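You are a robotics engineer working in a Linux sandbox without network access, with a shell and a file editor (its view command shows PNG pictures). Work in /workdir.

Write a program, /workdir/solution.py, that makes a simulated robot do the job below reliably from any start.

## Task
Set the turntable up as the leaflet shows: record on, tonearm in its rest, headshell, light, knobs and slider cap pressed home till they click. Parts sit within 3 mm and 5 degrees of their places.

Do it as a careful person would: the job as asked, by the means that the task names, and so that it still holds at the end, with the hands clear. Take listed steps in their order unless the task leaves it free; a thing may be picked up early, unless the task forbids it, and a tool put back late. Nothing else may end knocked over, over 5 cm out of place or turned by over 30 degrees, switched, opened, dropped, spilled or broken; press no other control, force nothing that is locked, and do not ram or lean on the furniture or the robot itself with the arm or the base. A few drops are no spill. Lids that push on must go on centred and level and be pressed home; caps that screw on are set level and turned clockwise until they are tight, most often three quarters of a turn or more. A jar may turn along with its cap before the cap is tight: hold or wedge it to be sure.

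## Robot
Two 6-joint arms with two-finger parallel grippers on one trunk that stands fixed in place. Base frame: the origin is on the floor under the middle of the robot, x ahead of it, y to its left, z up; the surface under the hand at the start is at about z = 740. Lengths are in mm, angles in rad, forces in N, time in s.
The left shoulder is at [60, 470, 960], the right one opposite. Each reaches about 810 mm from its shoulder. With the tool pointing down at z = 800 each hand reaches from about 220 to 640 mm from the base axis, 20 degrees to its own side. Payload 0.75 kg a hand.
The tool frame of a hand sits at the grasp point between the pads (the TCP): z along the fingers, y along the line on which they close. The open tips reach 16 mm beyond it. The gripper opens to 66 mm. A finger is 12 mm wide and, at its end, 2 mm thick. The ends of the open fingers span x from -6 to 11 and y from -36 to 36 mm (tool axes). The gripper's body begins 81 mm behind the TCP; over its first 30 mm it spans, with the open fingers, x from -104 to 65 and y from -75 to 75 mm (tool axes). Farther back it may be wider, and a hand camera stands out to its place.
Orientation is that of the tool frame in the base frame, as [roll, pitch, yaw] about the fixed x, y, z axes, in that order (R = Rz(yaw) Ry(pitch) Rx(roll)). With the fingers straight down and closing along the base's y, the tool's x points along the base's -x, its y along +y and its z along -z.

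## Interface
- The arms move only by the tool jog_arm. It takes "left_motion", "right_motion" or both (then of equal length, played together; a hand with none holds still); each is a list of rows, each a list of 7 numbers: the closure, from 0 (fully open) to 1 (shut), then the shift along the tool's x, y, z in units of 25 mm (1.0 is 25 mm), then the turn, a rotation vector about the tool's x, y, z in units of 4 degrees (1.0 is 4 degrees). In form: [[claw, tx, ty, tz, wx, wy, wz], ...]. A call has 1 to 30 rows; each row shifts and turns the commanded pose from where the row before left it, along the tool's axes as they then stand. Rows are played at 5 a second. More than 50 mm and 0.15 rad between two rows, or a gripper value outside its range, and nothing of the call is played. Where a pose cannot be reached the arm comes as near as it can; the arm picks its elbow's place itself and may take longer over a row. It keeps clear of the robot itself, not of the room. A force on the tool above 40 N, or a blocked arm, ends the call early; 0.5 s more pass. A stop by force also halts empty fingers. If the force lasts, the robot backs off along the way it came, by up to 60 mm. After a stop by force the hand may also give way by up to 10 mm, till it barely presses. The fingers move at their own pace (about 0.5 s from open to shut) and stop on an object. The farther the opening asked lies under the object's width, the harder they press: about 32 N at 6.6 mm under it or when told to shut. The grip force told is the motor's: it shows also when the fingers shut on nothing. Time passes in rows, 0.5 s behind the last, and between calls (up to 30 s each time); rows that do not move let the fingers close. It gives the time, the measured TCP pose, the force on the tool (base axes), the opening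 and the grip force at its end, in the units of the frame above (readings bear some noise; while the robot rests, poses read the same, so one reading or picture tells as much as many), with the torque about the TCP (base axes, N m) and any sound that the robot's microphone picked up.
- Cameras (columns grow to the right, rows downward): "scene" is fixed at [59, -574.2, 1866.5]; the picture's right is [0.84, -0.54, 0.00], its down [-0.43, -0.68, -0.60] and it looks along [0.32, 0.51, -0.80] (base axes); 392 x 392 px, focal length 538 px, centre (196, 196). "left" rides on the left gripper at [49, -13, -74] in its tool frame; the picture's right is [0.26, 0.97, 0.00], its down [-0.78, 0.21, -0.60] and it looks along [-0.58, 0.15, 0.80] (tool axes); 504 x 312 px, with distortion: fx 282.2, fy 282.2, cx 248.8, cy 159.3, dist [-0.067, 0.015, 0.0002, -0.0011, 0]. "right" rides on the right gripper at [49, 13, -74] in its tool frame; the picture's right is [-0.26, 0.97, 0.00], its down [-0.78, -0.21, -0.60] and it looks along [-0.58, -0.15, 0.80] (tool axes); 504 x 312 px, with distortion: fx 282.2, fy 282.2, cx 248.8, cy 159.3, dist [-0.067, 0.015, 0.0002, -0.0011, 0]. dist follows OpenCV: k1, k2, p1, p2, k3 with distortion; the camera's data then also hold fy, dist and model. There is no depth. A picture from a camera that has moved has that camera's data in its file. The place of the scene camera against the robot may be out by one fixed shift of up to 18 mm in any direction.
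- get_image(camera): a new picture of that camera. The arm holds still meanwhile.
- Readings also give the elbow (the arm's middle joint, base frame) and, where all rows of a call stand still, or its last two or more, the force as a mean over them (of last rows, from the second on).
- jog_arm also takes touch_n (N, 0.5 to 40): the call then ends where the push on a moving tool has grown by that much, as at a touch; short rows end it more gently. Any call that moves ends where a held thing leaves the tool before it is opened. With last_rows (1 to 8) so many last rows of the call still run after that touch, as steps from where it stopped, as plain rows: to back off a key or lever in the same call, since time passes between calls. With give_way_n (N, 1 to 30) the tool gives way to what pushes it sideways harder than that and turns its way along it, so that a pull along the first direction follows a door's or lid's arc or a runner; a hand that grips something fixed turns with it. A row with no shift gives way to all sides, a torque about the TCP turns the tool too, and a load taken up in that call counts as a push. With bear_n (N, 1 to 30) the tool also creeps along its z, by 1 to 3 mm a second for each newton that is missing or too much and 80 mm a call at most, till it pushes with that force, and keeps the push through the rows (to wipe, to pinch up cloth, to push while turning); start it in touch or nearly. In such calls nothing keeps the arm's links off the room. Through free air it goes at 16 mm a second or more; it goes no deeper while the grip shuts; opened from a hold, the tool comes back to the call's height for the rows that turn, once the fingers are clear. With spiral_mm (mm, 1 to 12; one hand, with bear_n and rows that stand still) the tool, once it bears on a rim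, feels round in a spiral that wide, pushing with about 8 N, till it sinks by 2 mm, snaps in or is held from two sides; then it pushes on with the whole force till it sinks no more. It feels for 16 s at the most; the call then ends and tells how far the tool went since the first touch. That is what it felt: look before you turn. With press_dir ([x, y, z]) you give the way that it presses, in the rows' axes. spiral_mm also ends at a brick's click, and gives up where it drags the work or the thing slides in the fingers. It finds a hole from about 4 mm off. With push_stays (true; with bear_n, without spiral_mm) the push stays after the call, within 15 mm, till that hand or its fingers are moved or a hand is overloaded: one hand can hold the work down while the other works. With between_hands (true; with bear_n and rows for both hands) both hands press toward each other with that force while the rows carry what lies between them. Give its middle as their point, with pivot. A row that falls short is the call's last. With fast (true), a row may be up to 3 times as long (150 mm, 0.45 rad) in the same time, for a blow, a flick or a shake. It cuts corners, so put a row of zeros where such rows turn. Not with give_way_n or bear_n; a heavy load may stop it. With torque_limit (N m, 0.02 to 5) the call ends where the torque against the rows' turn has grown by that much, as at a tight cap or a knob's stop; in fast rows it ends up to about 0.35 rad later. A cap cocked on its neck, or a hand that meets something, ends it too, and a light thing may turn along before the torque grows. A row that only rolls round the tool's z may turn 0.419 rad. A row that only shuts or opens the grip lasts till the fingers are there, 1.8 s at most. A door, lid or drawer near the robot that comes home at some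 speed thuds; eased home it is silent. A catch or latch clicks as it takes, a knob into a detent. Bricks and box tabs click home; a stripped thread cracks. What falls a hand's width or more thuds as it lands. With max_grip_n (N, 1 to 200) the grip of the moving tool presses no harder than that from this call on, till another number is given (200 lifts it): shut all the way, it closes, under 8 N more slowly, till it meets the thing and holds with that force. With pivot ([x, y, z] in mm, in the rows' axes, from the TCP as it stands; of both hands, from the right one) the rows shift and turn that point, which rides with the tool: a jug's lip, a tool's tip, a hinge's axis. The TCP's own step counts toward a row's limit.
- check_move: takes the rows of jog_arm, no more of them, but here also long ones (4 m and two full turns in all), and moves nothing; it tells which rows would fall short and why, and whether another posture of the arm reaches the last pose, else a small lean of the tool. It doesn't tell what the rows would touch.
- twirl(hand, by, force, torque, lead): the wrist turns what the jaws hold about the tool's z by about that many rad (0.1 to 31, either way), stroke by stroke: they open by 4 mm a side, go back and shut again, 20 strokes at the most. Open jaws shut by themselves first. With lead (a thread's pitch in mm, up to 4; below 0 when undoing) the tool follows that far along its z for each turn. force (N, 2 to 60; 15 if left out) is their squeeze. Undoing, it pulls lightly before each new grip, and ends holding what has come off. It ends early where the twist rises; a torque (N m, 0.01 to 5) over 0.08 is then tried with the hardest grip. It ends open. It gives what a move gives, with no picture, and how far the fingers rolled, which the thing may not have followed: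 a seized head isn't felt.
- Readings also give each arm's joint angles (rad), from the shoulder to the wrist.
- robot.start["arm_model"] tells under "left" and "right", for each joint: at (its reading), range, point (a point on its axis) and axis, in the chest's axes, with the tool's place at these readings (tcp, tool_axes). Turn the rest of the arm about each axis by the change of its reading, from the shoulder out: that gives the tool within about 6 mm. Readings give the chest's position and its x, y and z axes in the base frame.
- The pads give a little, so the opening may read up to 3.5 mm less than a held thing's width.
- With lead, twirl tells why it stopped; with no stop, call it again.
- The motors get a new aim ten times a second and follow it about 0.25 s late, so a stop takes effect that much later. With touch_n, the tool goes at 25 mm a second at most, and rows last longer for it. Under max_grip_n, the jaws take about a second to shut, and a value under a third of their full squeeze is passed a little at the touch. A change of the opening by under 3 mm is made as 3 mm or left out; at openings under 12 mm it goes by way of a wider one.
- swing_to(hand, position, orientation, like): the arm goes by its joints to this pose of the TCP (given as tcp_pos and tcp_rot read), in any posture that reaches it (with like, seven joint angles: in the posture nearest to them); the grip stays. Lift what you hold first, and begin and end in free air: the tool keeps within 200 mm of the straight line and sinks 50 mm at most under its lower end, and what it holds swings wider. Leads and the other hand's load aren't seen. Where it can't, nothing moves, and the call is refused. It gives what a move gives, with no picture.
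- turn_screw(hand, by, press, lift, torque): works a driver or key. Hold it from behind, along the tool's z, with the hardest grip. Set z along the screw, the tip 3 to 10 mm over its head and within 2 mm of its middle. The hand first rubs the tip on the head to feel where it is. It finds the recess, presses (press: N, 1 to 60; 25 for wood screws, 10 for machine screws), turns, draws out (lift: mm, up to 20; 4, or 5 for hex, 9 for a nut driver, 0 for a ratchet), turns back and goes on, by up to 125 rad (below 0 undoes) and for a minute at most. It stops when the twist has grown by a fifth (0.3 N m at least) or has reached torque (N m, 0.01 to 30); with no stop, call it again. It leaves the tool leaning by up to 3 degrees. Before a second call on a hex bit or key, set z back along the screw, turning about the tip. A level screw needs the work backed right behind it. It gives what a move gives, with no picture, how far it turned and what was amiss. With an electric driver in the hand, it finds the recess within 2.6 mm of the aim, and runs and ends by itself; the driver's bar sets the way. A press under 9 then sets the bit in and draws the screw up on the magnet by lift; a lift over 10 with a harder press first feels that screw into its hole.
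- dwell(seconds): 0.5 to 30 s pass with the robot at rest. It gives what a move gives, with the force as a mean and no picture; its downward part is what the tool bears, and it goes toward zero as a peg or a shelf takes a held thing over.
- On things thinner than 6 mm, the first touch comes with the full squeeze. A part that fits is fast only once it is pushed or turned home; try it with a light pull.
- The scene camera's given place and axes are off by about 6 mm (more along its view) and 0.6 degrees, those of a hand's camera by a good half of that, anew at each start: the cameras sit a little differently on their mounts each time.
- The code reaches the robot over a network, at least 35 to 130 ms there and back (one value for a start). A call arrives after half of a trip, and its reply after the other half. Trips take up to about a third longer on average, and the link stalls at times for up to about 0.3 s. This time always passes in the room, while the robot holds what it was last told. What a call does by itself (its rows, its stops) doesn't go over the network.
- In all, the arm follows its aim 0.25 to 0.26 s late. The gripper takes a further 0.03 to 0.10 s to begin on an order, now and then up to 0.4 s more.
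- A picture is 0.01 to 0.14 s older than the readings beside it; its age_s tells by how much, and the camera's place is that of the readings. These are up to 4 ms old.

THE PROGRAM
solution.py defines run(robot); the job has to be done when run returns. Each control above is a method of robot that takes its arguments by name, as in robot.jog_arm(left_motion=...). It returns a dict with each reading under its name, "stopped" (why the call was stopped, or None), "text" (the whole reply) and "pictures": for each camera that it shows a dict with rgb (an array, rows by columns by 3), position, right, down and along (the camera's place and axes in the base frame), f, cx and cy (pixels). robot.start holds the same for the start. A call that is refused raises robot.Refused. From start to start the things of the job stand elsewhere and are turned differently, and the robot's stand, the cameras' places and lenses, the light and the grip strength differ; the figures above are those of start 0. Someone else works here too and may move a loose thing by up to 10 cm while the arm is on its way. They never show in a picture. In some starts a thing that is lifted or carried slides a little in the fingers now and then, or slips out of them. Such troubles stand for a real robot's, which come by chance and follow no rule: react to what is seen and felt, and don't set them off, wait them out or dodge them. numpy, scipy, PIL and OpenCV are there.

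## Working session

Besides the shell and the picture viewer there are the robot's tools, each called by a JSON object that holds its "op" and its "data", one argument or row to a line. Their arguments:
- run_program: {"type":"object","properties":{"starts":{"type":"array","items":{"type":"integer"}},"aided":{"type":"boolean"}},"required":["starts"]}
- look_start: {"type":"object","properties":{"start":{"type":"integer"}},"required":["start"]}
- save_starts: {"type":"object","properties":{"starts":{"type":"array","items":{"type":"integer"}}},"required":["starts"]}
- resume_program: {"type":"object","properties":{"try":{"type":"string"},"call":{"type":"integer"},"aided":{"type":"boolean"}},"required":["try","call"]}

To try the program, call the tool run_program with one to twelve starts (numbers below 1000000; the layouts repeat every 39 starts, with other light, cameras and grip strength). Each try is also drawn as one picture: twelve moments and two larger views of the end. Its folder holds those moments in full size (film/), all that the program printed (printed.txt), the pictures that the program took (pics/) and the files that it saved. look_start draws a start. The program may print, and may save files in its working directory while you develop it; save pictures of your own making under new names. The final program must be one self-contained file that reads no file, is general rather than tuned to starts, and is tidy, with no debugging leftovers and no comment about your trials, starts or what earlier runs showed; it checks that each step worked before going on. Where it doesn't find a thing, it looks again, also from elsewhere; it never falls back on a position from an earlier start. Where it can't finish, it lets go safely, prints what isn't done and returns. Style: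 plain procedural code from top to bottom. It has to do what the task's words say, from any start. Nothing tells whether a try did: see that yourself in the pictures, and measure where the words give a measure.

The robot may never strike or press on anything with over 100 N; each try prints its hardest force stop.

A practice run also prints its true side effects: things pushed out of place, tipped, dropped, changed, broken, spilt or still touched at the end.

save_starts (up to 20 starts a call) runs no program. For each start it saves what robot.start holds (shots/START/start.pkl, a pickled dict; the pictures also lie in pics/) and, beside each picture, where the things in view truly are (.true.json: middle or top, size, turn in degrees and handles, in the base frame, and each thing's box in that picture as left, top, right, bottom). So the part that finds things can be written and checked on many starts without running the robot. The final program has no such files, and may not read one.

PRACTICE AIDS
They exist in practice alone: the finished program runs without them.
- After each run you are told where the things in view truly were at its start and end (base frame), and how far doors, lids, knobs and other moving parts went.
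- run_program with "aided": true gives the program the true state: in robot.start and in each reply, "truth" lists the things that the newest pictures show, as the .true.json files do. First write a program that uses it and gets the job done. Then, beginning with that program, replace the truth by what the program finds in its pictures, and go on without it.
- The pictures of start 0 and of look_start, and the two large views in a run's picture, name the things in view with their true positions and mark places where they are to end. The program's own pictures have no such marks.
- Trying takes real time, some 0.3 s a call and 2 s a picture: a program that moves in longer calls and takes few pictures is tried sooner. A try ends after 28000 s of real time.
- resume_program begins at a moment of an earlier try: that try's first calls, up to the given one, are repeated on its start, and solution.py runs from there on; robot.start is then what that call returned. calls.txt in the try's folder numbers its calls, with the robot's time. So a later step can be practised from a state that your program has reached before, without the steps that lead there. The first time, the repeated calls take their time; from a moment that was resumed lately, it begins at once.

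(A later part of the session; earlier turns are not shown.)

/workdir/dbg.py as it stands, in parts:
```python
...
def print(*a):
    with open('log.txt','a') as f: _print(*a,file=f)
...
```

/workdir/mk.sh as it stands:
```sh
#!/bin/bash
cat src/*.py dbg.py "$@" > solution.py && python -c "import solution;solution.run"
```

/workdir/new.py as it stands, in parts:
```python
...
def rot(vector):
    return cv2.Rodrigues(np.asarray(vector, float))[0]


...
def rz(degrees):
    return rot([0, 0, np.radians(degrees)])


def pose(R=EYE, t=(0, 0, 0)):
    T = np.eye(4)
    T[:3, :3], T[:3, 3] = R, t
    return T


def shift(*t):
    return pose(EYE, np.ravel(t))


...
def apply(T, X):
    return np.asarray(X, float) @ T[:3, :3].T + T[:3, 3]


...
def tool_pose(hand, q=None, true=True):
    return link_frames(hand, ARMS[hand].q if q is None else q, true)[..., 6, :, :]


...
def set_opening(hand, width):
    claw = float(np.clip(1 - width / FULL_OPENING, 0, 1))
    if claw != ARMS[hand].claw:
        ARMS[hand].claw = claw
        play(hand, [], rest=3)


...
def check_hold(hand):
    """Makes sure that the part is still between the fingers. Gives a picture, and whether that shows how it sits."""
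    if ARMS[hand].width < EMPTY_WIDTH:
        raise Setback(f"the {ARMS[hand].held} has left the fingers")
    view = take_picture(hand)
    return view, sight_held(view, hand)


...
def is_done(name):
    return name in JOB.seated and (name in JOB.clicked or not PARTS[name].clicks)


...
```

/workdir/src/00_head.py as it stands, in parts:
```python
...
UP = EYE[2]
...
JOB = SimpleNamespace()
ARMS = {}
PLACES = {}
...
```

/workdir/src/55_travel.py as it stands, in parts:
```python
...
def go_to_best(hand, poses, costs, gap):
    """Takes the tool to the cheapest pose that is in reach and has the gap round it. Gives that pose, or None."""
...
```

{"op": "run_program", "data": {
  "starts": [306,310,321,307,311,322],
  "aided": true
}}

```text
start 306: the program ran to its end; ended at 345 s after 202 calls; force stops 0; side effects: none; picture: runs/057_start306/film.png
truly, at the start (base frame, mm): turntable base middle [583.0, -45.0, 780.0], turned -92.0 degrees; spindle hub middle [463.0, 172.0, 761.0], turned 110.0 degrees; platter middle [460.0, 337.0, 747.0], turned 89.0 degrees; slipmat middle [590.0, 280.0, 832.0], turned -99.0 degrees; single adapter middle [406.0, -23.0, 748.0], turned 51.0 degrees; vinyl record middle [647.0, 271.0, 835.0], turned -99.0 degrees; tonearm middle [601.0, -250.0, 753.0], turned -91.0 degrees; counterweight middle [598.0, -330.0, 770.0], turned -80.0 degrees; headshell middle [456.0, -293.0, 749.0], turned -105.0 degrees; target light middle [506.0, -360.0, 747.0], turned -91.0 degrees; red knob middle [365.0, -343.0, 749.0], turned -169.0 degrees; yellow knob middle [437.0, -84.0, 749.0], turned 160.0 degrees; blue knob middle [362.0, 142.0, 749.0], turned -4.0 degrees; slider cap middle [616.0, -406.0, 747.0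], turned 107.0 degrees; record rack middle [619.0, 275.0, 760.0], turned -99.0 degrees
truly, at the end (base frame, mm): turntable base middle [582.0, -46.0, 780.0], turned -92.0 degrees; spindle hub middle [463.0, 172.0, 761.0], turned 110.0 degrees; platter middle [460.0, 337.0, 747.0], turned 89.0 degrees; slipmat middle [590.0, 280.0, 832.0], turned -99.0 degrees; single adapter middle [406.0, -23.0, 748.0], turned 51.0 degrees; vinyl record middle [647.0, 271.0, 835.0], turned -99.0 degrees; tonearm middle [605.0, -104.0, 811.0], turned -93.0 degrees; counterweight middle [657.0, -107.0, 815.0], turned -94.0 degrees; headshell middle [456.0, -293.0, 749.0], turned -105.0 degrees; target light middle [506.0, -360.0, 747.0], turned -91.0 degrees; red knob middle [365.0, -343.0, 749.0], turned -169.0 degrees; yellow knob middle [437.0, -84.0, 749.0], turned 160.0 degrees; blue knob middle [362.0, 142.0, 749.0], turned -4.0 degrees; slider cap middle [616.0, -406.0, 747.0], turned 107.0 degrees

start 310: the program ran to its end; ended at 347 s after 191 calls; force stops 0; side effects: none; picture: runs/057_start310/film.png
truly, at the start (base frame, mm): turntable base middle [470.0, 117.0, 780.0], turned -84.0 degrees; spindle hub middle [289.0, 253.0, 761.0], turned -102.0 degrees; platter middle [311.0, 435.0, 747.0], turned -92.0 degrees; slipmat middle [487.0, 431.0, 832.0], turned -104.0 degrees; single adapter middle [284.0, 152.0, 748.0], turned 147.0 degrees; vinyl record middle [543.0, 417.0, 835.0], turned -104.0 degrees; tonearm middle [495.0, -90.0, 753.0], turned -90.0 degrees; counterweight middle [522.0, -187.0, 770.0], turned -94.0 degrees; headshell middle [332.0, -89.0, 749.0], turned -96.0 degrees; target light middle [609.0, -81.0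, 747.0], turned 178.0 degrees; red knob middle [290.0, 23.0, 749.0], turned -12.0 degrees; yellow knob middle [307.0, 312.0, 749.0], turned 86.0 degrees; blue knob middle [265.0, -74.0, 749.0], turned 109.0 degrees; slider cap middle [409.0, -251.0, 747.0], turned 169.0 degrees; parts block middle [547.0, -188.0, 750.0], turned -94.0 degrees; record rack middle [516.0, 424.0, 760.0], turned -104.0 degrees
truly, at the end (base frame, mm): turntable base middle [468.0, 115.0, 780.0], turned -85.0 degrees; spindle hub middle [289.0, 253.0, 761.0], turned -102.0 degrees; platter middle [311.0, 435.0, 747.0], turned -92.0 degrees; slipmat middle [487.0, 431.0, 832.0], turned -104.0 degrees; single adapter middle [284.0, 152.0, 748.0], turned 147.0 degrees; vinyl record middle [543.0, 417.0, 835.0], turned -104.0 degrees; tonearm middle [498.0, 60.0, 812.0], turned -85.0 degrees; counterweight middle [550.0, 64.0, 815.0], turned 97.0 degrees; headshell middle [332.0, -89.0, 749.0], turned -96.0 degrees; target light middle [609.0, -81.0, 747.0], turned 178.0 degrees; red knob middle [290.0, 23.0, 749.0], turned -12.0 degrees; yellow knob middle [307.0, 312.0, 749.0], turned 86.0 degrees; blue knob middle [265.0, -74.0, 749.0], turned 109.0 degrees; slider cap middle [409.0, -251.0, 747.0], turned 169.0 degrees

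start 321: the program ran to its end; ended at 316 s after 199 calls; force stops 0; side effects: none; picture: runs/057_start321/film.png
truly, at the start (base frame, mm): turntable base middle [439.0, 19.0, 780.0], turned -85.0 degrees; spindle hub middle [240.0, 156.0, 761.0], turned -10.0 degrees; platter middle [289.0, 309.0, 747.0], turned -58.0 degrees; slipmat middle [465.0, 333.0, 832.0], turned -106.0 degrees; single adapter middle [266.0, 88.0, 748.0], turned -76.0 degrees; vinyl record middle [521.0, 317.0, 835.0], turned -106.0 degrees; tonearm middle [491.0, -197.0, 753.0], turned -79.0 degrees; counterweight middle [452.0, -292.0, 770.0], turned -80.0 degrees; headshell middle [248.0, -74.0, 749.0], turned -78.0 degrees; target light middle [243.0, 28.0, 747.0], turned 165.0 degrees; red knob middle [366.0, -390.0, 749.0], turned -136.0 degrees; yellow knob middle [315.0, -187.0, 749.0], turned 47.0 degrees; blue knob middle [253.0, -251.0, 749.0], turned 92.0 degrees; slider cap middle [253.0, -21.0, 747.0], turned 111.0 degrees; record rack middle [493.0, 325.0, 760.0], turned -106.0 degrees; parts block middle [477.0, -287.0, 750.0], turned -80.0 degrees
truly, at the end (base frame, mm): turntable base middle [439.0, 19.0, 780.0], turned -85.0 degrees; slipmat middle [465.0, 333.0, 832.0], turned -106.0 degrees; vinyl record middle [521.0, 317.0, 835.0], turned -106.0 degrees; tonearm middle [468.0, -37.0, 811.0], turned -86.0 degrees; counterweight middle [520.0, -33.0, 816.0], turned -86.0 degrees; red knob middle [366.0, -390.0, 749.0], turned -136.0 degrees; yellow knob middle [315.0, -187.0, 749.0], turned 47.0 degrees; blue knob middle [253.0, -251.0, 749.0], turned 92.0 degrees

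start 307: the program ran to its end; ended at 315 s after 193 calls; force stops 0; side effects: none; picture: runs/057_start307/film.png
truly, at the start (base frame, mm): turntable base middle [409.0, 17.0, 780.0], turned -96.0 degrees; spindle hub middle [217.0, 132.0, 761.0], turned -94.0 degrees; platter middle [287.0, 290.0, 747.0], turned -83.0 degrees; slipmat middle [503.0, 296.0, 832.0], turned -94.0 degrees; single adapter middle [203.0, -48.0, 748.0], turned -88.0 degrees; vinyl record middle [561.0, 292.0, 835.0], turned -94.0 degrees; tonearm middle [429.0, -189.0, 753.0], turned -94.0 degrees; counterweight middle [371.0, -258.0, 770.0], turned -91.0 degrees; headshell middle [271.0, -198.0, 749.0], turned -97.0 degrees; target light middle [378.0, -329.0, 747.0], turned 121.0 degrees; red knob middle [209.0, -119.0, 749.0], turned 122.0 degrees; yellow knob middle [252.0, -257.0, 749.0], turned 51.0 degrees; blue knob middle [238.0, 51.0, 749.0], turned 85.0 degrees; slider cap middle [565.0, -265.0, 747.0], turned -84.0 degrees; parts block middle [396.0, -257.0, 750.0], turned -91.0 degrees; record rack middle [533.0, 294.0, 760.0], turned -94.0 degrees
truly, at the end (base frame, mm): turntable base middle [409.0, 17.0, 780.0], turned -96.0 degrees; spindle hub middle [217.0, 132.0, 761.0], turned -94.0 degrees; platter middle [287.0, 290.0, 747.0], turned -83.0 degrees; slipmat middle [503.0, 296.0, 832.0], turned -94.0 degrees; vinyl record middle [561.0, 292.0, 835.0], turned -94.0 degrees; tonearm middle [428.0, -44.0, 811.0], turned -95.0 degrees; counterweight middle [481.0, -48.0, 816.0], turned -95.0 degrees; headshell middle [271.0, -198.0, 749.0], turned -97.0 degrees; yellow knob middle [252.0, -257.0, 749.0], turned 51.0 degrees;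 slider cap middle [565.0, -265.0, 747.0], turned -84.0 degrees

start 311: the program ran to its end; ended at 451 s after 252 calls; force stops 0; side effects: none; picture: runs/057_start311/film.png
truly, at the start (base frame, mm): turntable base middle [546.0, 123.0, 780.0], turned -98.0 degrees; spindle hub middle [350.0, 265.0, 761.0], turned -160.0 degrees; platter middle [383.0, 442.0, 747.0], turned -17.0 degrees; slipmat middle [580.0, 410.0, 832.0], turned -96.0 degrees; single adapter middle [346.0, 135.0, 748.0], turned -63.0 degrees; vinyl record middle [638.0, 404.0, 835.0], turned -96.0 degrees; tonearm middle [537.0, -128.0, 753.0], turned -91.0 degrees; counterweight middle [544.0, -227.0, 770.0], turned -61.0 degrees; headshell middle [308.0, -1.0, 749.0], turned -103.0 degrees; target light middle [675.0, -142.0, 747.0], turned -161.0 degrees; red knob middle [382.0, -81.0, 749.0], turned -149.0 degrees; yellow knob middle [370.0, 6.0, 749.0], turned 113.0 degrees; blue knob middle [374.0, -125.0, 749.0], turned -3.0 degrees; slider cap middle [469.0, -169.0, 747.0], turned 81.0 degrees; record rack middle [610.0, 407.0, 760.0], turned -96.0 degrees; parts block middle [566.0, -214.0, 750.0], turned -61.0 degrees
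truly, at the end (base frame, mm): turntable base middle [546.0, 123.0, 780.0], turned -98.0 degrees; spindle hub middle [350.0, 265.0, 761.0], turned -160.0 degrees; platter middle [383.0, 442.0, 747.0], turned -17.0 degrees; slipmat middle [580.0, 410.0, 832.0], turned -96.0 degrees; single adapter middle [346.0, 135.0, 748.0], turned -63.0 degrees; vinyl record middle [638.0, 404.0, 835.0], turned -96.0 degrees; tonearm middle [562.0, 62.0, 811.0], turned -97.0 degrees; counterweight middle [615.0, 55.0, 816.0], turned 82.0 degrees; headshell middle [308.0, -2.0, 749.0], turned -103.0 degrees; red knob middle [382.0, -81.0, 749.0], turned -149.0 degrees; yellow knob middle [370.0, 6.0, 749.0], turned 113.0 degrees; blue knob middle [374.0, -125.0, 749.0], turned -3.0 degrees; slider cap middle [469.0, -169.0, 747.0], turned 81.0 degrees

start 322: the program ran to its end; ended at 387 s after 214 calls; force stops 0; side effects: none; picture: runs/057_start322/film.png
truly, at the start (base frame, mm): turntable base middle [540.0, 65.0, 780.0], turned -82.0 degrees; spindle hub middle [357.0, 152.0, 761.0], turned -109.0 degrees; platter middle [413.0, 383.0, 747.0], turned -8.0 degrees; slipmat middle [549.0, 373.0, 832.0], turned -92.0 degrees; single adapter middle [362.0, -94.0, 748.0], turned 85.0 degrees; vinyl record middle [607.0, 372.0, 835.0], turned -92.0 degrees; tonearm middle [534.0, -145.0, 753.0], turned -91.0 degrees; counterweight middle [488.0, -221.0, 770.0], turned -93.0 degrees; headshell middle [334.0, -34.0, 749.0], turned -112.0 degrees; target light middle [295.0, -211.0, 747.0], turned 98.0 degrees; red knob middle [420.0, -168.0, 749.0], turned -123.0 degrees; yellow knob middle [368.0, 80.0, 749.0], turned 57.0 degrees; blue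 knob middle [367.0, 257.0, 749.0], turned 114.0 degrees; slider cap middle [386.0, -255.0, 747.0], turned -178.0 degrees; parts block middle [513.0, -221.0, 750.0], turned -93.0 degrees
truly, at the end (base frame, mm): turntable base middle [540.0, 65.0, 780.0], turned -82.0 degrees; spindle hub middle [357.0, 152.0, 761.0], turned -109.0 degrees; platter middle [413.0, 383.0, 747.0], turned -8.0 degrees; slipmat middle [549.0, 373.0, 832.0], turned -92.0 degrees; single adapter middle [362.0, -94.0, 748.0], turned 85.0 degrees; vinyl record middle [607.0, 372.0, 835.0], turned -92.0 degrees; tonearm middle [573.0, 11.0, 812.0], turned -82.0 degrees; counterweight middle [626.0, 18.0, 815.0], turned 99.0 degrees; headshell middle [334.0, -34.0, 749.0], turned -112.0 degrees; target light middle [295.0, -211.0, 747.0], turned 98.0 degrees; red knob middle [420.0, -168.0, 749.0], turned -123.0 degrees; yellow knob middle [368.0, 80.0, 749.0], turned 57.0 degrees; blue knob middle [367.0, 257.0, 749.0], turned 114.0 degrees; slider cap middle [386.0, -255.0, 747.0], turned -178.0 degrees
```

```bash
cd /workdir && cp final_054.py solution.py; for s in 306 310 321 307 311 322; do echo == $s; grep -E "DROP|SETBACK|PLAN|TRUE|CRASH|Not done|heard" runs/057_start$s/log.txt | cut -c1-170; done
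```

```text
== 306
  79  135 PLAN tonearm 3.0 R30/30(cam below)
     TRUE tonearm [-0.84  0.51 -0.85] tilt 90 yaw -1
 118  206 PLAN counterweight 4.6 R30/48(cam above)
DROP {'name': 'counterweight', 'centre': [606.0, -329.0, 770.0], 'size': [28.0, 28.0, 16.0], 'yaw': -80.0, 'tilt': 90, 'foot_top_z': [754.0, 786.0], 'rel': array([281.99,
 135  229 SETBACK why Setback('the counterweight has left the fingers')
 140  235 PLAN counterweight 6.4 R29/48(cam above)
     TRUE counterweight [ 0.35 -0.92 -1.3 ] tilt 89 yaw -2
Not done: hub, platter, slipmat, adapter, record, headshell, red knob, yellow knob, blue knob, cap, light
     TRUE tonearm [-0.84  0.51  0.15] tilt 89 yaw -1
     TRUE counterweight [ 0.35 -0.92 -1.3 ] tilt 89 yaw -2
== 310
  85  134 PLAN tonearm 4.6 R53/52(cam below)
     TRUE tonearm [-0.59  0.59 -0.85] tilt 90 yaw 0
 120  223 PLAN counterweight 5.3 R38/53(cam above)
DROP {'name': 'counterweight', 'centre': [547.0, -199.0, 770.0], 'size': [28.0, 28.0, 16.0], 'yaw': -100.0, 'tilt': 90, 'foot_top_z': [752.0, 788.0], 'rel': array([319.6 
 134  243 SETBACK why Setback('the counterweight has left the fingers')
 139  249 PLAN counterweight 7.2 R38/53(cam above)
     TRUE counterweight [-0.05 -0.76 -1.3 ] tilt 88 yaw -178
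Not done: hub, platter, slipmat, adapter, record, headshell, red knob, yellow knob, blue knob, cap, light
     TRUE tonearm [-0.59  0.59  1.15] tilt 88 yaw 0
     TRUE counterweight [-0.05 -0.76 -1.3 ] tilt 88 yaw -178
== 321
  81  130 PLAN tonearm 1.3 R15/15(cam above)
     TRUE tonearm [ 0.31 -0.49 -0.85] tilt 90 yaw -1
 111  190 PLAN counterweight 1.5 R23/30(cam above)
 119  203 SETBACK why Setback('the hand was stopped')
 124  209 PLAN counterweight 1.9 R6/31(cam above)
DROP {'name': 'counterweight', 'centre': [398.0, -307.0, 754.0], 'size': [28.0, 28.0, 16.0], 'yaw': -76.0, 'tilt': 90, 'foot_top_z': [738.0, 770.0], 'rel': array([321.19,
 140  232 SETBACK why Setback('the counterweight has left the fingers')
 148  241 PLAN counterweight 2.1 R7/31(cam above)
     TRUE counterweight [ 0.86 -1.84 -0.3 ] tilt 90 yaw -1
Not done: hub, platter, slipmat, adapter, record, headshell, red knob, yellow knob, blue knob, cap, light
     TRUE tonearm [ 0.31 -0.49  0.15] tilt 90 yaw -1
     TRUE counterweight [ 0.86 -1.84 -0.3 ] tilt 90 yaw -1
== 307
  84  132 PLAN tonearm 1.8 R15/15(cam above)
     TRUE tonearm [-0.31  0.67 -0.85] tilt 90 yaw 0
 114  192 PLAN counterweight 0.8 R7/21(cam above)
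DROP {'name': 'counterweight', 'centre': [379.0, -258.0, 770.0], 'size': [28.0, 28.0, 16.0], 'yaw': -90.0, 'tilt': 90, 'foot_top_z': [752.0, 787.0], 'rel': array([276.63,
 127  210 SETBACK why Setback('the counterweight has left the fingers')
 132  216 PLAN counterweight 0.9 R8/21(cam above)
     TRUE counterweight [-0.88  0.4  -0.3 ] tilt 90 yaw 1
Not done: hub, platter, slipmat, adapter, record, headshell, red knob, yellow knob, blue knob, cap, light
     TRUE tonearm [0.68 0.77 0.15] tilt 90 yaw 1
     TRUE counterweight [-0.88  0.4  -0.3 ] tilt 90 yaw 1
== 311
  75  129 PLAN tonearm 4.2 R15/15(cam above)+L30/30(cam above)
  96  173 PLAN tonearm 2.5 L29/30(cam above)
     TRUE tonearm [ 0.18 -0.17 -0.85] tilt 90 yaw 0
 133  246 PLAN counterweight 9.8 R68/23(cam above)+L53/42(cam above)
DROP {'name': 'counterweight', 'centre': [557.0, -219.0, 770.0], 'size': [28.0, 28.0, 16.0], 'yaw': -49.0, 'tilt': 89, 'foot_top_z': [753.0, 787.0], 'rel': array([337.14,
 149  272 SETBACK why Setback('the counterweight has left the fingers')
 154  279 PLAN counterweight 10.3 R52/38(cam below)+L53/42(cam above)
 178  337 PLAN counterweight 5.6 L52/42(cam above)
     TRUE counterweight [-0.26 -0.21 -0.3 ] tilt 90 yaw -180
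Not done: hub, platter, slipmat, adapter, record, headshell, red knob, yellow knob, blue knob, cap, light
     TRUE tonearm [ 0.18 -0.17  0.15] tilt 90 yaw 1
     TRUE counterweight [-0.26 -0.21 -0.3 ] tilt 90 yaw -180
== 322
  80  133 PLAN tonearm 5.8 R53/52(cam below)
     TRUE tonearm [ 0.07  0.66 -0.85] tilt 90 yaw 0
 115  208 PLAN counterweight 11.6 R67/23(cam above)+L53/53(cam above)
DROP {'name': 'counterweight', 'centre': [497.0, -221.0, 770.0], 'size': [28.0, 28.0, 16.0], 'yaw': -88.0, 'tilt': 89, 'foot_top_z': [752.0, 787.0], 'rel': array([277.23,
 129  232 SETBACK why Setback('the counterweight has left the fingers')
 134  239 PLAN counterweight 11.8 R52/38(cam above)+L53/53(cam above)
 156  293 PLAN counterweight 7.2 L52/53(cam above)
     TRUE counterweight [ 0.51  0.62 -1.3 ] tilt 88 yaw -179
Not done: hub, platter, slipmat, adapter, record, headshell, red knob, yellow knob, blue knob, cap, light
     TRUE tonearm [0.07 0.66 1.15] tilt 88 yaw 0
     TRUE counterweight [ 0.51  0.62 -1.3 ] tilt 88 yaw -179
```

```bash
cd /workdir && cat > preset.py <<'EOF'

def next_part():
    return next((n for n in ('tonearm','counterweight') if not is_done(n)),None)
_pu=pick_up;DROPPED=[]
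def pick_up(name,leg):
    _pu(name,leg)
    if name=='counterweight' and not DROPPED:
        DROPPED.append(1);rng=np.random.default_rng(int(abs(PLACES['base'][:2,3]).sum()*10))
        h=leg.hand;a=ARMS[h];c=(tool_pose(h)@a.hold)[:3,3];ax=(tool_pose(h)@a.hold)[:3,2];side=np.cross(ax,UP)
        to=apply(PLACES['tray'],(rng.uniform(-12,12),rng.uniform(-5,35),52))
        P=np.array([shift(to)@pose(rz(t)@rot(side*np.radians(k)))@shift(-c)@tool_pose(h) for k in (-70,-60,60,70) for t in range(0,360,30)])
        go_to_best(h,P,5*P[:,2,2],3)
        set_opening(h,40);set_opening(h,0)
        JOB.robot.get_image(camera=h);print('DROP',TRUTH.get('counterweight'))
        check_hold(h)
EOF
./mk.sh preset.py; cat src/55_travel.py
```

```text
# ---------------------------------------------------------------- keeping clear of things

def clearance(centres, radii, skip=(), table=True):
    """For each set of spheres, the least gap to the table, the robot's trunk and the things on the table."""
    x, y, z = np.moveaxis(centres, -1, 0)
    trunk = np.minimum(np.hypot(np.maximum(x - TRUNK_FRONT, 0), np.maximum(np.abs(y) - 350, 0)),
                       np.hypot(np.maximum(x - STAND_FRONT, 0), np.maximum(z - STAND_TOP, 0)))
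    gaps = np.minimum(z - TABLE * table - radii, 5 * (trunk - radii))
    radii = np.broadcast_to(radii, gaps.shape)
    for name, T in PLACES.items():
        if name not in skip:
            form, local = SHAPES[name], apply(inv(T), centres)
            near = norm(local - form["middle"]) - radii < form["radius"] + 30
            local, sizes, least = local[near], radii[near], gaps[near]
            for s in form["solids"] if len(local) else ():
                close = norm(local - s["middle"]) - sizes < s["radius"] + 30
                least[close] = np.minimum(least[close], distance_to(s, local[close]) - sizes[close])
            gaps[near] = least
    return np.minimum(gaps.min(-1), 30)


def hand_clearance(hand, poses, width, skip=()):
    spheres = hand_spheres(hand, width)
    return clearance(spheres[:, :3] @ np.swapaxes(poses[:, :3, :3], 1, 2) + poses[:, None, :3, 3], spheres[:, 3], skip)


def forearm_centres(frames):
    return frames[:, 2, None, :3, 3] + frames[:, 2, None, :3, 2] * np.arange(0, 300, 50)[:, None]


def arm_spheres(hand, q):
    """The centres and radii of spheres round the forearm, the hand and what it holds."""
    arm, frames = ARMS[hand], link_frames(hand, q)
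    spheres = hand_spheres(hand, arm.width)
    if arm.held:
        points = SHAPES[arm.held]["points"]
        points = points[np.unique(np.round(points / 12), axis=0, return_index=True)[1]]
        spheres = np.vstack([spheres, np.c_[apply(arm.hold, points), np.zeros(len(points))]])
    centres = spheres[:, :3] @ np.swapaxes(frames[:, 6, :3, :3], 1, 2) + frames[:, 6, None, :3, 3]
    return np.concatenate([centres, forearm_centres(frames)], 1), np.r_[spheres[:, 3], np.full(6, FOREARM_RADIUS)]


def arm_clearance(hand, q):
    """The least gap round an arm for each set of joint readings, the other arm included."""
    centres, radii = arm_spheres(hand, q)
    others, sizes = arm_spheres(OTHER[hand], ARMS[OTHER[hand]].q[None])
    telling = (sizes > 15) | (np.arange(len(sizes)) % 11 == 0)
    others, sizes = others[0, telling], sizes[telling]
    apart = (norm(centres[:, ::3, None] - others) - radii[::3, None] - sizes).min((1, 2)) - 15
    return np.minimum(clearance(centres, radii), apart)


def swing_is_clear(hand, a, b, ends):
    """Whether a swing keeps its distance. Near the given ends (pose, gap) of the way it may pass closer."""
    path = np.linspace(a, b, int(np.abs(b - a).max() / 0.04) + 3)
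    poses, wanted = tool_pose(hand, path), np.full(len(path), 22.0)
    for end, gap in ends:
        away = norm(((poses - end)[:, :3] * [25, 25, 25, 1]).reshape(len(path), -1))
        wanted = np.minimum(wanted, gap - 2 + 0.25 * away)
    return all((arm_clearance(hand, path[k::4]) > wanted[k::4]).all() for k in (2, 0, 1, 3) if k < len(path))


def raised(hand, q):
    """Postures above the given one, the lowest first."""
    T = tool_pose(hand, q)
    for size in (0.12, 0.25, 0.45, 0.7):
        yield from (q + size * np.array([0, -1, elbow, 0, 0, 0]) for elbow in (0.5, 0, 1))
        yield from (exact_joints(hand, moved(T, size * np.array([ahead, 0, 400])), q) for ahead in (0, 200))


def find_way(hand, goal):
    """Joint readings to swing through on the way to the goal, or None."""
    start = ARMS[hand].q
    pair = np.array([start, goal])
    ends = list(zip(tool_pose(hand, pair), arm_clearance(hand, pair)))
    known = {}

    def is_usable(q):
        return q is goal or q is start or joint_room(hand, q) > 0.03 and q[2] > ELBOW_CROOK + LEAST_BEND + 0.05

    def is_clear(a, b):
        key = a.tobytes(), b.tobytes()
        if key not in known:
            known[key] = is_usable(a) and is_usable(b) and swing_is_clear(hand, a, b, ends)
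        return known[key]

    if is_clear(start, goal):
        return [goal]
    firsts, middles, lasts = (list(raised(hand, q)) for q in (start, pair.mean(0), goal))
    ways = [[q] for trio in zip(middles, lasts, firsts) for q in trio]
    firsts = list(islice((q for q in firsts[::-1] if is_clear(start, q)), 6))[::-1] + [start]
    lasts = list(islice((q for q in lasts[::-1] if is_clear(q, goal)), 6))[::-1]
    ways += [list(two) for two in product(firsts, lasts)]
    rng = np.random.default_rng(len(JOB.failed_turns))
    ways += [[firsts[rng.integers(len(firsts))], middles[10] + rng.normal(0, 0.4, 6), lasts[rng.integers(len(lasts))]]
             for _ in range(60 * bool(lasts))]
    for way in ways:
        stops = [start, *way, goal]
        if all(is_clear(a, b) for a, b in zip(stops, stops[1:])):
            return stops[1:]
    return None


def parking_joints(hand):
    """A posture high up and to the side, with the hand turned about as it is now."""
    q = ARMS[hand].q
    return np.array([-0.1, -0.55, 1.75, 0, 1.45, np.clip(q[5], -2.6, 2.6)])


def travel(hand, goal):
    """Takes an arm to the joint readings, round the things on the table. The other arm makes room if it has to."""
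    way = find_way(hand, goal)
    other = OTHER[hand]
    if way is None and ARMS[other].retreat is None and norm(ARMS[other].q - parking_joints(other)) > 0.2:
        for q in find_way(other, parking_joints(other)) or []:
            swing(other, q)
        way = find_way(hand, goal)
    if way is None:
        raise Setback("no clear way for the arm")
    for q in way:
        swing(hand, q)


def go_to(hand, T, like):
    travel(hand, exact_joints(hand, T, like))
    play(hand, [], rest=3)


def park(hand):
    if norm(ARMS[hand].q - parking_joints(hand)) > 0.2:
        travel(hand, parking_joints(hand))


def tool_turn(azimuth, tilt, spin):
    """A tool that leans from straight down toward the azimuth. With no spin its camera is on the near side."""
    return rz(azimuth) @ ry(180 - tilt) @ rz(spin)


def go_to_best(hand, poses, costs, gap):
    """Takes the tool to the cheapest pose that is in reach and has the gap round it. Gives that pose, or None."""
    q = np.vstack([rough_joints(hand, poses, side) for side in (1, -1)])
    costs = np.tile(costs, 2) + 0.15 * np.abs(q - ARMS[hand].q).sum(1) + 0.3 * np.abs(q[:, 3])
    order = np.argsort(costs)
    order = order[joint_room(hand, q[order]) > 0.1][:400]
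    free = (k for k in order if arm_clearance(hand, q[k][None])[0] > gap)
    for k in islice(free, 8):
        with suppress(Setback):
            go_to(hand, poses[k % len(poses)], q[k])
            return poses[k % len(poses)]
    return None


def go_to_view(hand, target, distance, turns, costs):
    """Takes the camera to the cheapest free view of the target, with one of the given turns of the tool."""
    spot = apply(camera_pose(hand), distance * VIEW_AIM)
    return go_to_best(hand, np.array([pose(R, target - R @ spot) for R in turns]), costs, 20) is not None


def downward_turns(hand, target):
    """Turns of the tool with which a hand may work at a point."""
    azimuth = heading(target - SHOULDERS[hand])
    return np.array([tool_turn(azimuth + a, tilt, spin)
                     for a, tilt, spin in product(range(-40, 41, 20), range(0, 61, 10), range(0, 360, 30))])


def nearer_first(point):
    return sorted(ARMS, key=lambda hand: -point[1] * SHOULDERS[hand][1])


def watch(hand, target, distance, line=-UP):
    """Takes an empty hand's camera to a view of the target that is as nearly along the line as can be."""
    turns = downward_turns(hand, target)
    costs = 4 * norm(turns @ camera_pose(hand)[:3, :3] @ VIEW_AIM - unit(line))
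    there = go_to_view(hand, target, distance, turns, costs)
    if there and hand_clearance(hand, tool_pose(hand)[None], FULL_OPENING)[0] > 10:
        set_opening(hand, FULL_OPENING)
    return there
```

{"op": "run_program", "data": {
  "starts": [306,310,321,307],
  "aided": true
}}

```text
start 306: the program ran to its end; ended at 319 s after 207 calls; force stops 0; side effects: none; picture: runs/058_start306/film.png
truly, at the start (base frame, mm): turntable base middle [583.0, -45.0, 780.0], turned -92.0 degrees; spindle hub middle [463.0, 172.0, 761.0], turned 110.0 degrees; platter middle [460.0, 337.0, 747.0], turned 89.0 degrees; slipmat middle [590.0, 280.0, 832.0], turned -99.0 degrees; single adapter middle [406.0, -23.0, 748.0], turned 51.0 degrees; vinyl record middle [647.0, 271.0, 835.0], turned -99.0 degrees; tonearm middle [601.0, -250.0, 753.0], turned -91.0 degrees; counterweight middle [598.0, -330.0, 770.0], turned -80.0 degrees; headshell middle [456.0, -293.0, 749.0], turned -105.0 degrees; target light middle [506.0, -360.0, 747.0], turned -91.0 degrees; red knob middle [365.0, -343.0, 749.0], turned -169.0 degrees; yellow knob middle [437.0, -84.0, 749.0], turned 160.0 degrees; blue knob middle [362.0, 142.0, 749.0], turned -4.0 degrees; slider cap middle [616.0, -406.0, 747.0], turned 107.0 degrees; record rack middle [619.0, 275.0, 760.0], turned -99.0 degrees
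truly, at the end (base frame, mm): turntable base middle [582.0, -45.0, 780.0], turned -92.0 degrees; spindle hub middle [463.0, 172.0, 761.0], turned 110.0 degrees; platter middle [460.0, 337.0, 747.0], turned 89.0 degrees; slipmat middle [590.0, 280.0, 832.0], turned -99.0 degrees; single adapter middle [406.0, -23.0, 748.0], turned 51.0 degrees; vinyl record middle [647.0, 271.0, 835.0], turned -99.0 degrees; tonearm middle [605.0, -104.0, 811.0], turned -93.0 degrees; counterweight middle [659.0, -106.0, 816.0], turned -93.0 degrees; headshell middle [456.0, -293.0, 749.0], turned -105.0 degrees; target light middle [506.0, -360.0, 747.0], turned -91.0 degrees; red knob middle [365.0, -343.0, 749.0], turned -169.0 degrees; yellow knob middle [437.0, -84.0, 749.0], turned 160.0 degrees; blue knob middle [362.0, 142.0, 749.0], turned -4.0 degrees; slider cap middle [616.0, -406.0, 747.0], turned 107.0 degrees

start 310: the program ran to its end; ended at 357 s after 218 calls; force stops 0; side effects: none; picture: runs/058_start310/film.png
truly, at the start (base frame, mm): turntable base middle [470.0, 117.0, 780.0], turned -84.0 degrees; spindle hub middle [289.0, 253.0, 761.0], turned -102.0 degrees; platter middle [311.0, 435.0, 747.0], turned -92.0 degrees; slipmat middle [487.0, 431.0, 832.0], turned -104.0 degrees; single adapter middle [284.0, 152.0, 748.0], turned 147.0 degrees; vinyl record middle [543.0, 417.0, 835.0], turned -104.0 degrees; tonearm middle [495.0, -90.0, 753.0], turned -90.0 degrees; counterweight middle [522.0, -187.0, 770.0], turned -94.0 degrees; headshell middle [332.0, -89.0, 749.0], turned -96.0 degrees; target light middle [609.0, -81.0, 747.0], turned 178.0 degrees; red knob middle [290.0, 23.0, 749.0], turned -12.0 degrees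; yellow knob middle [307.0, 312.0, 749.0], turned 86.0 degrees; blue knob middle [265.0, -74.0, 749.0], turned 109.0 degrees; slider cap middle [409.0, -251.0, 747.0], turned 169.0 degrees; parts block middle [547.0, -188.0, 750.0], turned -94.0 degrees; record rack middle [516.0, 424.0, 760.0], turned -104.0 degrees
truly, at the end (base frame, mm): turntable base middle [469.0, 116.0, 780.0], turned -84.0 degrees; spindle hub middle [289.0, 253.0, 761.0], turned -102.0 degrees; platter middle [311.0, 435.0, 747.0], turned -92.0 degrees; slipmat middle [487.0, 431.0, 832.0], turned -104.0 degrees; single adapter middle [284.0, 152.0, 748.0], turned 147.0 degrees; vinyl record middle [543.0, 417.0, 835.0], turned -104.0 degrees; tonearm middle [500.0, 60.0, 811.0], turned -84.0 degrees; counterweight middle [551.0, 66.0, 816.0], turned 102.0 degrees; headshell middle [332.0, -89.0, 749.0], turned -96.0 degrees; target light middle [609.0, -81.0, 747.0], turned 178.0 degrees; red knob middle [290.0, 23.0, 749.0], turned -12.0 degrees; yellow knob middle [307.0, 312.0, 749.0], turned 86.0 degrees; blue knob middle [265.0, -74.0, 749.0], turned 109.0 degrees; slider cap middle [409.0, -251.0, 747.0], turned 169.0 degrees

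start 321: the program ran to its end; ended at 374 s after 233 calls; force stops 0; side effects: none; picture: runs/058_start321/film.png
truly, at the start (base frame, mm): turntable base middle [439.0, 19.0, 780.0], turned -85.0 degrees; spindle hub middle [240.0, 156.0, 761.0], turned -10.0 degrees; platter middle [289.0, 309.0, 747.0], turned -58.0 degrees; slipmat middle [465.0, 333.0, 832.0], turned -106.0 degrees; single adapter middle [266.0, 88.0, 748.0], turned -76.0 degrees; vinyl record middle [521.0, 317.0, 835.0], turned -106.0 degrees; tonearm middle [491.0, -197.0, 753.0], turned -79.0 degrees; counterweight middle [452.0, -292.0, 770.0], turned -80.0 degrees; headshell middle [248.0, -74.0, 749.0], turned -78.0 degrees; target light middle [243.0, 28.0, 747.0], turned 165.0 degrees; red knob middle [366.0, -390.0, 749.0], turned -136.0 degrees; yellow knob middle [315.0, -187.0, 749.0], turned 47.0 degrees; blue knob middle [253.0, -251.0, 749.0], turned 92.0 degrees; slider cap middle [253.0, -21.0, 747.0], turned 111.0 degrees; record rack middle [493.0, 325.0, 760.0], turned -106.0 degrees; parts block middle [477.0, -287.0, 750.0], turned -80.0 degrees
truly, at the end (base frame, mm): turntable base middle [488.0, 12.0, 780.0], turned -92.0 degrees; platter middle [289.0, 309.0, 747.0], turned -58.0 degrees; slipmat middle [465.0, 333.0, 832.0], turned -106.0 degrees; vinyl record middle [521.0, 317.0, 835.0], turned -106.0 degrees; tonearm middle [511.0, -46.0, 812.0], turned -93.0 degrees; counterweight middle [564.0, -49.0, 815.0], turned 114.0 degrees; red knob middle [366.0, -390.0, 749.0], turned -136.0 degrees; blue knob middle [253.0, -251.0, 749.0], turned 92.0 degrees

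start 307: the program ran to its end; ended at 327 s after 208 calls; force stops 0; side effects: none; picture: runs/058_start307/film.png
truly, at the start (base frame, mm): turntable base middle [409.0, 17.0, 780.0], turned -96.0 degrees; spindle hub middle [217.0, 132.0, 761.0], turned -94.0 degrees; platter middle [287.0, 290.0, 747.0], turned -83.0 degrees; slipmat middle [503.0, 296.0, 832.0], turned -94.0 degrees; single adapter middle [203.0, -48.0, 748.0], turned -88.0 degrees; vinyl record middle [561.0, 292.0, 835.0], turned -94.0 degrees; tonearm middle [429.0, -189.0, 753.0], turned -94.0 degrees; counterweight middle [371.0, -258.0, 770.0], turned -91.0 degrees; headshell middle [271.0, -198.0, 749.0], turned -97.0 degrees; target light middle [378.0, -329.0, 747.0], turned 121.0 degrees; red knob middle [209.0, -119.0, 749.0], turned 122.0 degrees; yellow knob middle [252.0, -257.0, 749.0], turned 51.0 degrees; blue knob middle [238.0, 51.0, 749.0], turned 85.0 degrees; slider cap middle [565.0, -265.0, 747.0], turned -84.0 degrees; parts block middle [396.0, -257.0, 750.0], turned -91.0 degrees; record rack middle [533.0, 294.0, 760.0], turned -94.0 degrees
truly, at the end (base frame, mm): turntable base middle [409.0, 17.0, 780.0], turned -96.0 degrees; spindle hub middle [217.0, 132.0, 761.0], turned -94.0 degrees; platter middle [287.0, 290.0, 747.0], turned -83.0 degrees; slipmat middle [503.0, 296.0, 832.0], turned -94.0 degrees; single adapter middle [203.0, -48.0, 748.0], turned -88.0 degrees; vinyl record middle [561.0, 292.0, 835.0], turned -94.0 degrees; tonearm middle [428.0, -44.0, 812.0], turned -96.0 degrees; counterweight middle [480.0, -49.0, 815.0], turned 85.0 degrees; headshell middle [271.0, -198.0, 749.0], turned -97.0 degrees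; target light middle [378.0, -329.0, 747.0], turned 121.0 degrees; red knob middle [209.0, -119.0, 749.0], turned 122.0 degrees; yellow knob middle [252.0, -257.0, 749.0], turned 51.0 degrees; blue knob middle [238.0, 51.0, 749.0], turned 85.0 degrees; slider cap middle [565.0, -265.0, 747.0], turned -84.0 degrees
```

```bash
cd /workdir && cp final_054.py solution.py; for s in 306 310 321 307; do echo == $s; sed -n '/PLAN counterweight/,$p' runs/058_start$s/log.txt | grep -vE " base v| host | hold " | cut -c1-190; done
```

```text
== 306
 115  179 PLAN counterweight 4.6 R30/48(cam above)
 121  188 counterweight v32 support 0.89 count 101 surprise 1.2
 126  195 settled miss [-1.0 0.2 -0.5 0.2 0.2 -0.0]
 127  197 shut width 27.2 wanted 28 miss [-1.6 0.6 -1.1 0.2 0.3 0.2]
 129  199 counterweight v33 support 0.89 count 78 surprise 1.0
DROP {'name': 'counterweight', 'centre': [616.0, -326.0, 766.0], 'size': [28.0, 28.0, 16.0], 'yaw': 96.0, 'tilt': 8, 'foot_top_z': [755.0, 777.0], 'rel': array([279.68,  42.79, -14.  ])}
 135  207 SETBACK why Setback('the counterweight has left the fingers')
 140  213 PLAN counterweight 5.7 R48/47(cam above)
 144  222 counterweight v35 support 0.89 count 105 surprise 0.7
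 148  229 settled miss [-1.1 0.3 -0.3 -0.0 -0.0 0.0]
 149  230 shut width 26.5 wanted 28 miss [-0.3 0.3 -0.0 -0.2 -0.2 0.1]
 151  232 counterweight v36 support 0.84 count 105 surprise 1.3
 151  232 swing refused q [0.4 0.7 1.7 1.7 -0.4 -1.2] to [0.5 0.8 1.0 0.0 0.4 -2.4] why it found no way there; nothing moved
 167  263 counterweight v40 support 0.82 count 108 surprise 1.2
 167  263 counterweight v39 support 0.96 count 26 surprise 1.5
 167  263 aside change [0.6 0.0 -2.3 -0.0 2.8 -0.1]
 167  263 tonearm v40 support 0.91 count 128 surprise 1.3
 175  273 close miss [0.9 0.2 0.5 0.2 0.0 -0.1]
 176  275 stuck goal 23.6 left 27.5 miss [0.1 2.5 -2.8 -0.2 0.7 0.3]
 183  292 in left 1.6 miss [-1.6 1.1 -0.7 -0.2 0.1 0.1]
 184  292 counterweight v41 support 0.96 count 80 surprise 0.6
 184  292 tonearm v41 support 0.98 count 153 surprise 1.4
 184  292 trim left 1.7
 190  298 counterweight v42 support 0.94 count 84 surprise 0.4
 190  298 tonearm v42 support 0.95 count 150 surprise 2.1
 190  298 trim left 0.1
 194  305 counterweight v43 support 0.84 count 88 surprise 1.3
 194  305 result off [1.1 0.3 0.3] tilt 1.2
     TRUE counterweight [ 0.28  1.08 -0.3 ] tilt 89 yaw -1
 198  310 tonearm v44 support 0.86 count 173 surprise 0.7
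 198  310 over name tonearm off [-0.3 0.2 -0.5] turn 0.8
 201  312 counterweight v45 support 0.85 count 56 surprise 1.0
 201  312 over name counterweight off [0.5 0.5 -0.1]
Not done: hub, platter, slipmat, adapter, record, headshell, red knob, yellow knob, blue knob, cap, light
END
     TRUE tonearm [0.16 0.55 0.15] tilt 89 yaw -1
     TRUE counterweight [ 0.28  1.08 -0.3 ] tilt 89 yaw -1
RSS 200 CPU 60
== 310
 120  206 PLAN counterweight 5.4 R38/53(cam above)
 125  214 counterweight v35 support 0.87 count 91 surprise 1.2
 128  219 settled miss [-0.5 -0.3 0.4 0.2 -0.1 0.1]
 129  220 shut width 27.0 wanted 28 miss [-2.3 -0.8 0.0 -0.4 0.3 0.4]
 131  222 counterweight v36 support 0.98 count 85 surprise 2.1
DROP {'name': 'counterweight', 'centre': [575.0, -187.0, 764.0], 'size': [28.0, 28.0, 16.0], 'yaw': 108.0, 'tilt': 0, 'foot_top_z': [756.0, 772.0], 'rel': array([312.42,  73.75, -16.  ])}
 137  230 SETBACK why Setback('the counterweight has left the fingers')
 142  237 PLAN counterweight 13.6 R65/56(cam above)
 147  252 counterweight v38 support 0.93 count 81 surprise 1.4
 152  260 settled miss [0.2 -0.1 -0.4 -0.0 -0.1 0.0]
 153  261 shut width 27.0 wanted 28 miss [1.8 0.2 -0.4 0.1 -0.4 -0.2]
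 155  263 counterweight v39 support 0.65 count 89 surprise 1.7
 155  263 PLAN counterweight 2.1 R25/25(cam above)+L22/30(cam above)
 159  271 counterweight v40 support 0.87 count 79 surprise 3.2
 161  275 down miss [0.6 0.3 2.1 0.0 -0.2 -0.1]
 165  281 counterweight v41 support 0.88 count 101 surprise 0.9
 165  281 PLAN counterweight 1.5 L23/30(cam above)
 172  290 counterweight v42 support 0.94 count 84 surprise 0.6
 177  298 settled miss [0.6 0.6 -0.4 0.1 -0.1 -0.0]
 178  299 shut width 27.0 wanted 28 miss [-0.0 -0.3 -0.7 -0.1 -0.2 0.1]
 180  301 counterweight v43 support 0.99 count 85 surprise 1.1
 191  318 counterweight v46 support 0.80 count 82 surprise 1.3
 191  318 counterweight v45 support 1.00 count 17 surprise 0.4
 191  318 tonearm v46 support 0.90 count 148 surprise 1.0
 194  323 close miss [-0.9 0.0 0.2 0.2 -0.2 -0.4]
 199  331 in left 0.1 miss [-0.0 -0.7 0.4 0.2 0.1 0.2]
 200  331 counterweight v47 support 0.80 count 74 surprise 1.2
 200  331 tonearm v47 support 0.92 count 164 surprise 2.1
 200  331 trim left 0.0
 204  338 counterweight v48 support 0.85 count 72 surprise 0.8
 204  338 result off [-0.6 -1.2 -0.3] tilt 0.9
     TRUE counterweight [ 0.3  -1.68 -0.3 ] tilt 90 yaw -174
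 209  343 tonearm v49 support 0.83 count 176 surprise 0.9
 209  343 over name tonearm off [0.3 -0.0 -0.9] turn 0.8
 213  351 counterweight v50 support 0.90 count 55 surprise 0.9
 213  351 over name counterweight off [-0.4 -0.9 -0.0]
Not done: hub, platter, slipmat, adapter, record, headshell, red knob, yellow knob, blue knob, cap, light
END
     TRUE tonearm [0.93 0.48 0.15] tilt 90 yaw 0
     TRUE counterweight [ 0.3  -1.68 -0.3 ] tilt 90 yaw -174
RSS 213 CPU 67
== 321
 143  222 PLAN counterweight 1.9 R22/37(cam above)
 149  232 counterweight v39 support 0.93 count 84 surprise 0.6
 154  239 settled miss [-0.4 0.6 0.9 -0.1 0.2 -0.3]
 155  241 shut width 27.0 wanted 28 miss [-0.1 0.2 0.6 -0.0 0.2 -0.4]
 157  243 counterweight v40 support 0.99 count 91 surprise 0.8
DROP {'name': 'counterweight', 'centre': [479.0, -299.0, 764.0], 'size': [28.0, 28.0, 16.0], 'yaw': 39.0, 'tilt': 180, 'foot_top_z': [756.0, 772.0], 'rel': array([311.12,   1.86, -16.  ])}
 163  251 SETBACK why Setback('the counterweight has left the fingers')
 168  257 PLAN counterweight 10.1 R*52/42(cam above)
 173  273 counterweight v42 support 0.92 count 97 surprise 1.6
 177  280 settled miss [0.2 1.1 0.5 -0.2 0.0 0.2]
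     MOVED 177 parts block [-2.  7.  0.] turn 1 tilt 0
 178  281 shut width 26.6 wanted 28 miss [-0.1 1.3 0.8 -0.1 -0.1 0.2]
 180  283 counterweight v43 support 0.92 count 87 surprise 2.2
 180  283 swing refused q [0.3 0.5 2.4 -0.3 -0.7 0.3] to [0.8 0.7 1.2 -0.6 0.5 -1.8] why it found no way there; nothing moved
 200  322 counterweight v47 support 0.76 count 84 surprise 1.1
 200  322 counterweight v46 support 1.00 count 10 surprise 0.7
 200  322 tonearm v47 support 0.79 count 124 surprise 3.7
 206  331 close miss [-0.7 0.6 0.0 -0.0 0.3 0.1]
 207  332 stuck goal 25.2 left 30.4 miss [0.2 4.1 -0.1 0.3 0.8 0.0]
 212  346 in left 0.8 miss [-0.8 -0.3 1.3 0.4 0.3 -0.3]
 213  346 counterweight v48 support 0.80 count 69 surprise 0.5
 213  346 tonearm v48 support 0.87 count 161 surprise 1.8
 213  346 trim left 0.3
 217  353 counterweight v49 support 0.86 count 82 surprise 1.5
 217  353 result off [0.9 0.4 -0.1] tilt 0.9
     TRUE counterweight [ 0.31  0.08 -1.3 ] tilt 92 yaw -154
 224  361 tonearm v50 support 0.66 count 182 surprise 1.0
 224  361 over name tonearm off [0.6 0.3 0.1] turn 2.0
 228  368 counterweight v51 support 0.82 count 55 surprise 0.7
 228  368 over name counterweight off [0.3 0.4 -0.0]
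Not done: hub, platter, slipmat, adapter, record, headshell, red knob, yellow knob, blue knob, cap, light
END
     TRUE tonearm [-0.84  0.51  1.15] tilt 88 yaw -1
     TRUE counterweight [ 0.31  0.08 -1.3 ] tilt 92 yaw -154
RSS 206 CPU 68
== 307
 115  175 PLAN counterweight 0.8 R8/21(cam above)
 119  180 counterweight v34 support 0.90 count 93 surprise 0.5
 125  189 settled miss [-0.7 -1.0 -0.2 0.3 -0.1 -0.2]
 126  190 shut width 27.2 wanted 28 miss [-2.7 -1.6 0.2 0.1 0.4 0.0]
 128  192 counterweight v35 support 0.81 count 117 surprise 2.8
 129  194 swing refused q [0.6 0.1 2.2 -0.0 0.4 0.4] to [0.7 0.4 2.6 0.1 -0.8 -0.0] why it found no way there; nothing moved
DROP {'name': 'counterweight', 'centre': [388.0, -266.0, 766.0], 'size': [28.0, 28.0, 16.0], 'yaw': -54.0, 'tilt': 170, 'foot_top_z': [755.0, 778.0], 'rel': array([283.64,   8.7 , -14.  ])}
 135  208 SETBACK why Setback('the counterweight has left the fingers')
 140  215 PLAN counterweight 3.3 R46/39(cam above)
 145  224 counterweight v37 support 0.88 count 92 surprise 0.8
 149  231 settled miss [-0.2 0.1 0.4 -0.2 -0.1 0.3]
 150  232 shut width 26.8 wanted 28 miss [-0.0 1.4 -0.0 -0.2 -0.0 0.5]
 152  234 counterweight v38 support 0.99 count 84 surprise 2.9
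 153  236 swing refused q [0.9 0.3 2.2 0.8 -0.3 -0.7] to [1.0 0.3 1.6 -0.8 0.7 -1.5] why it found no way there; nothing moved
 165  261 counterweight v41 support 0.83 count 76 surprise 1.1
 165  261 counterweight v40 support 0.94 count 18 surprise 0.9
 165  261 tonearm v41 support 0.96 count 134 surprise 0.9
 169  266 close miss [0.1 0.3 0.3 0.0 -0.5 0.2]
 170  268 stuck goal 24.4 left 29.6 miss [0.1 0.8 -1.4 -0.3 -0.3 0.3]
 172  277 stuck goal 16.0 left 19.5 miss [0.1 0.4 -0.6 -0.5 -0.2 0.1]
 174  285 stuck goal 6.0 left 10.7 miss [0.1 0.4 -1.2 -0.3 -0.1 0.4]
 176  293 in left 0.7 miss [-0.8 -0.5 -1.3 -0.3 -0.1 0.2]
 177  293 counterweight v42 support 0.88 count 72 surprise 1.4
 177  293 tonearm v42 support 0.84 count 165 surprise 3.0
 177  293 trim left 1.2
 182  298 counterweight v43 support 0.89 count 64 surprise 0.2
 182  298 tonearm v43 support 0.82 count 167 surprise 2.4
 182  298 trim left -1.1
 187  303 counterweight v44 support 0.88 count 67 surprise 0.1
 187  303 tonearm v44 support 0.86 count 167 surprise 2.5
 187  303 trim left 0.2
 191  310 counterweight v45 support 0.82 count 71 surprise 1.3
 191  310 result off [0.0 -0.4 -0.8] tilt 1.2
     TRUE counterweight [ 0.22 -0.49 -1.3 ] tilt 92 yaw -179
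 198  318 tonearm v46 support 0.85 count 186 surprise 0.7
 198  318 over name tonearm off [-0.1 0.3 0.5] turn 1.2
 201  321 counterweight v47 support 0.97 count 59 surprise 0.5
 201  321 over name counterweight off [0.1 -0.1 -0.0]
Not done: hub, platter, slipmat, adapter, record, headshell, red knob, yellow knob, blue knob, cap, light
END
     TRUE tonearm [0.68 0.77 1.15] tilt 88 yaw 0
     TRUE counterweight [ 0.22 -0.49 -1.3 ] tilt 92 yaw -179
RSS 215 CPU 62
```

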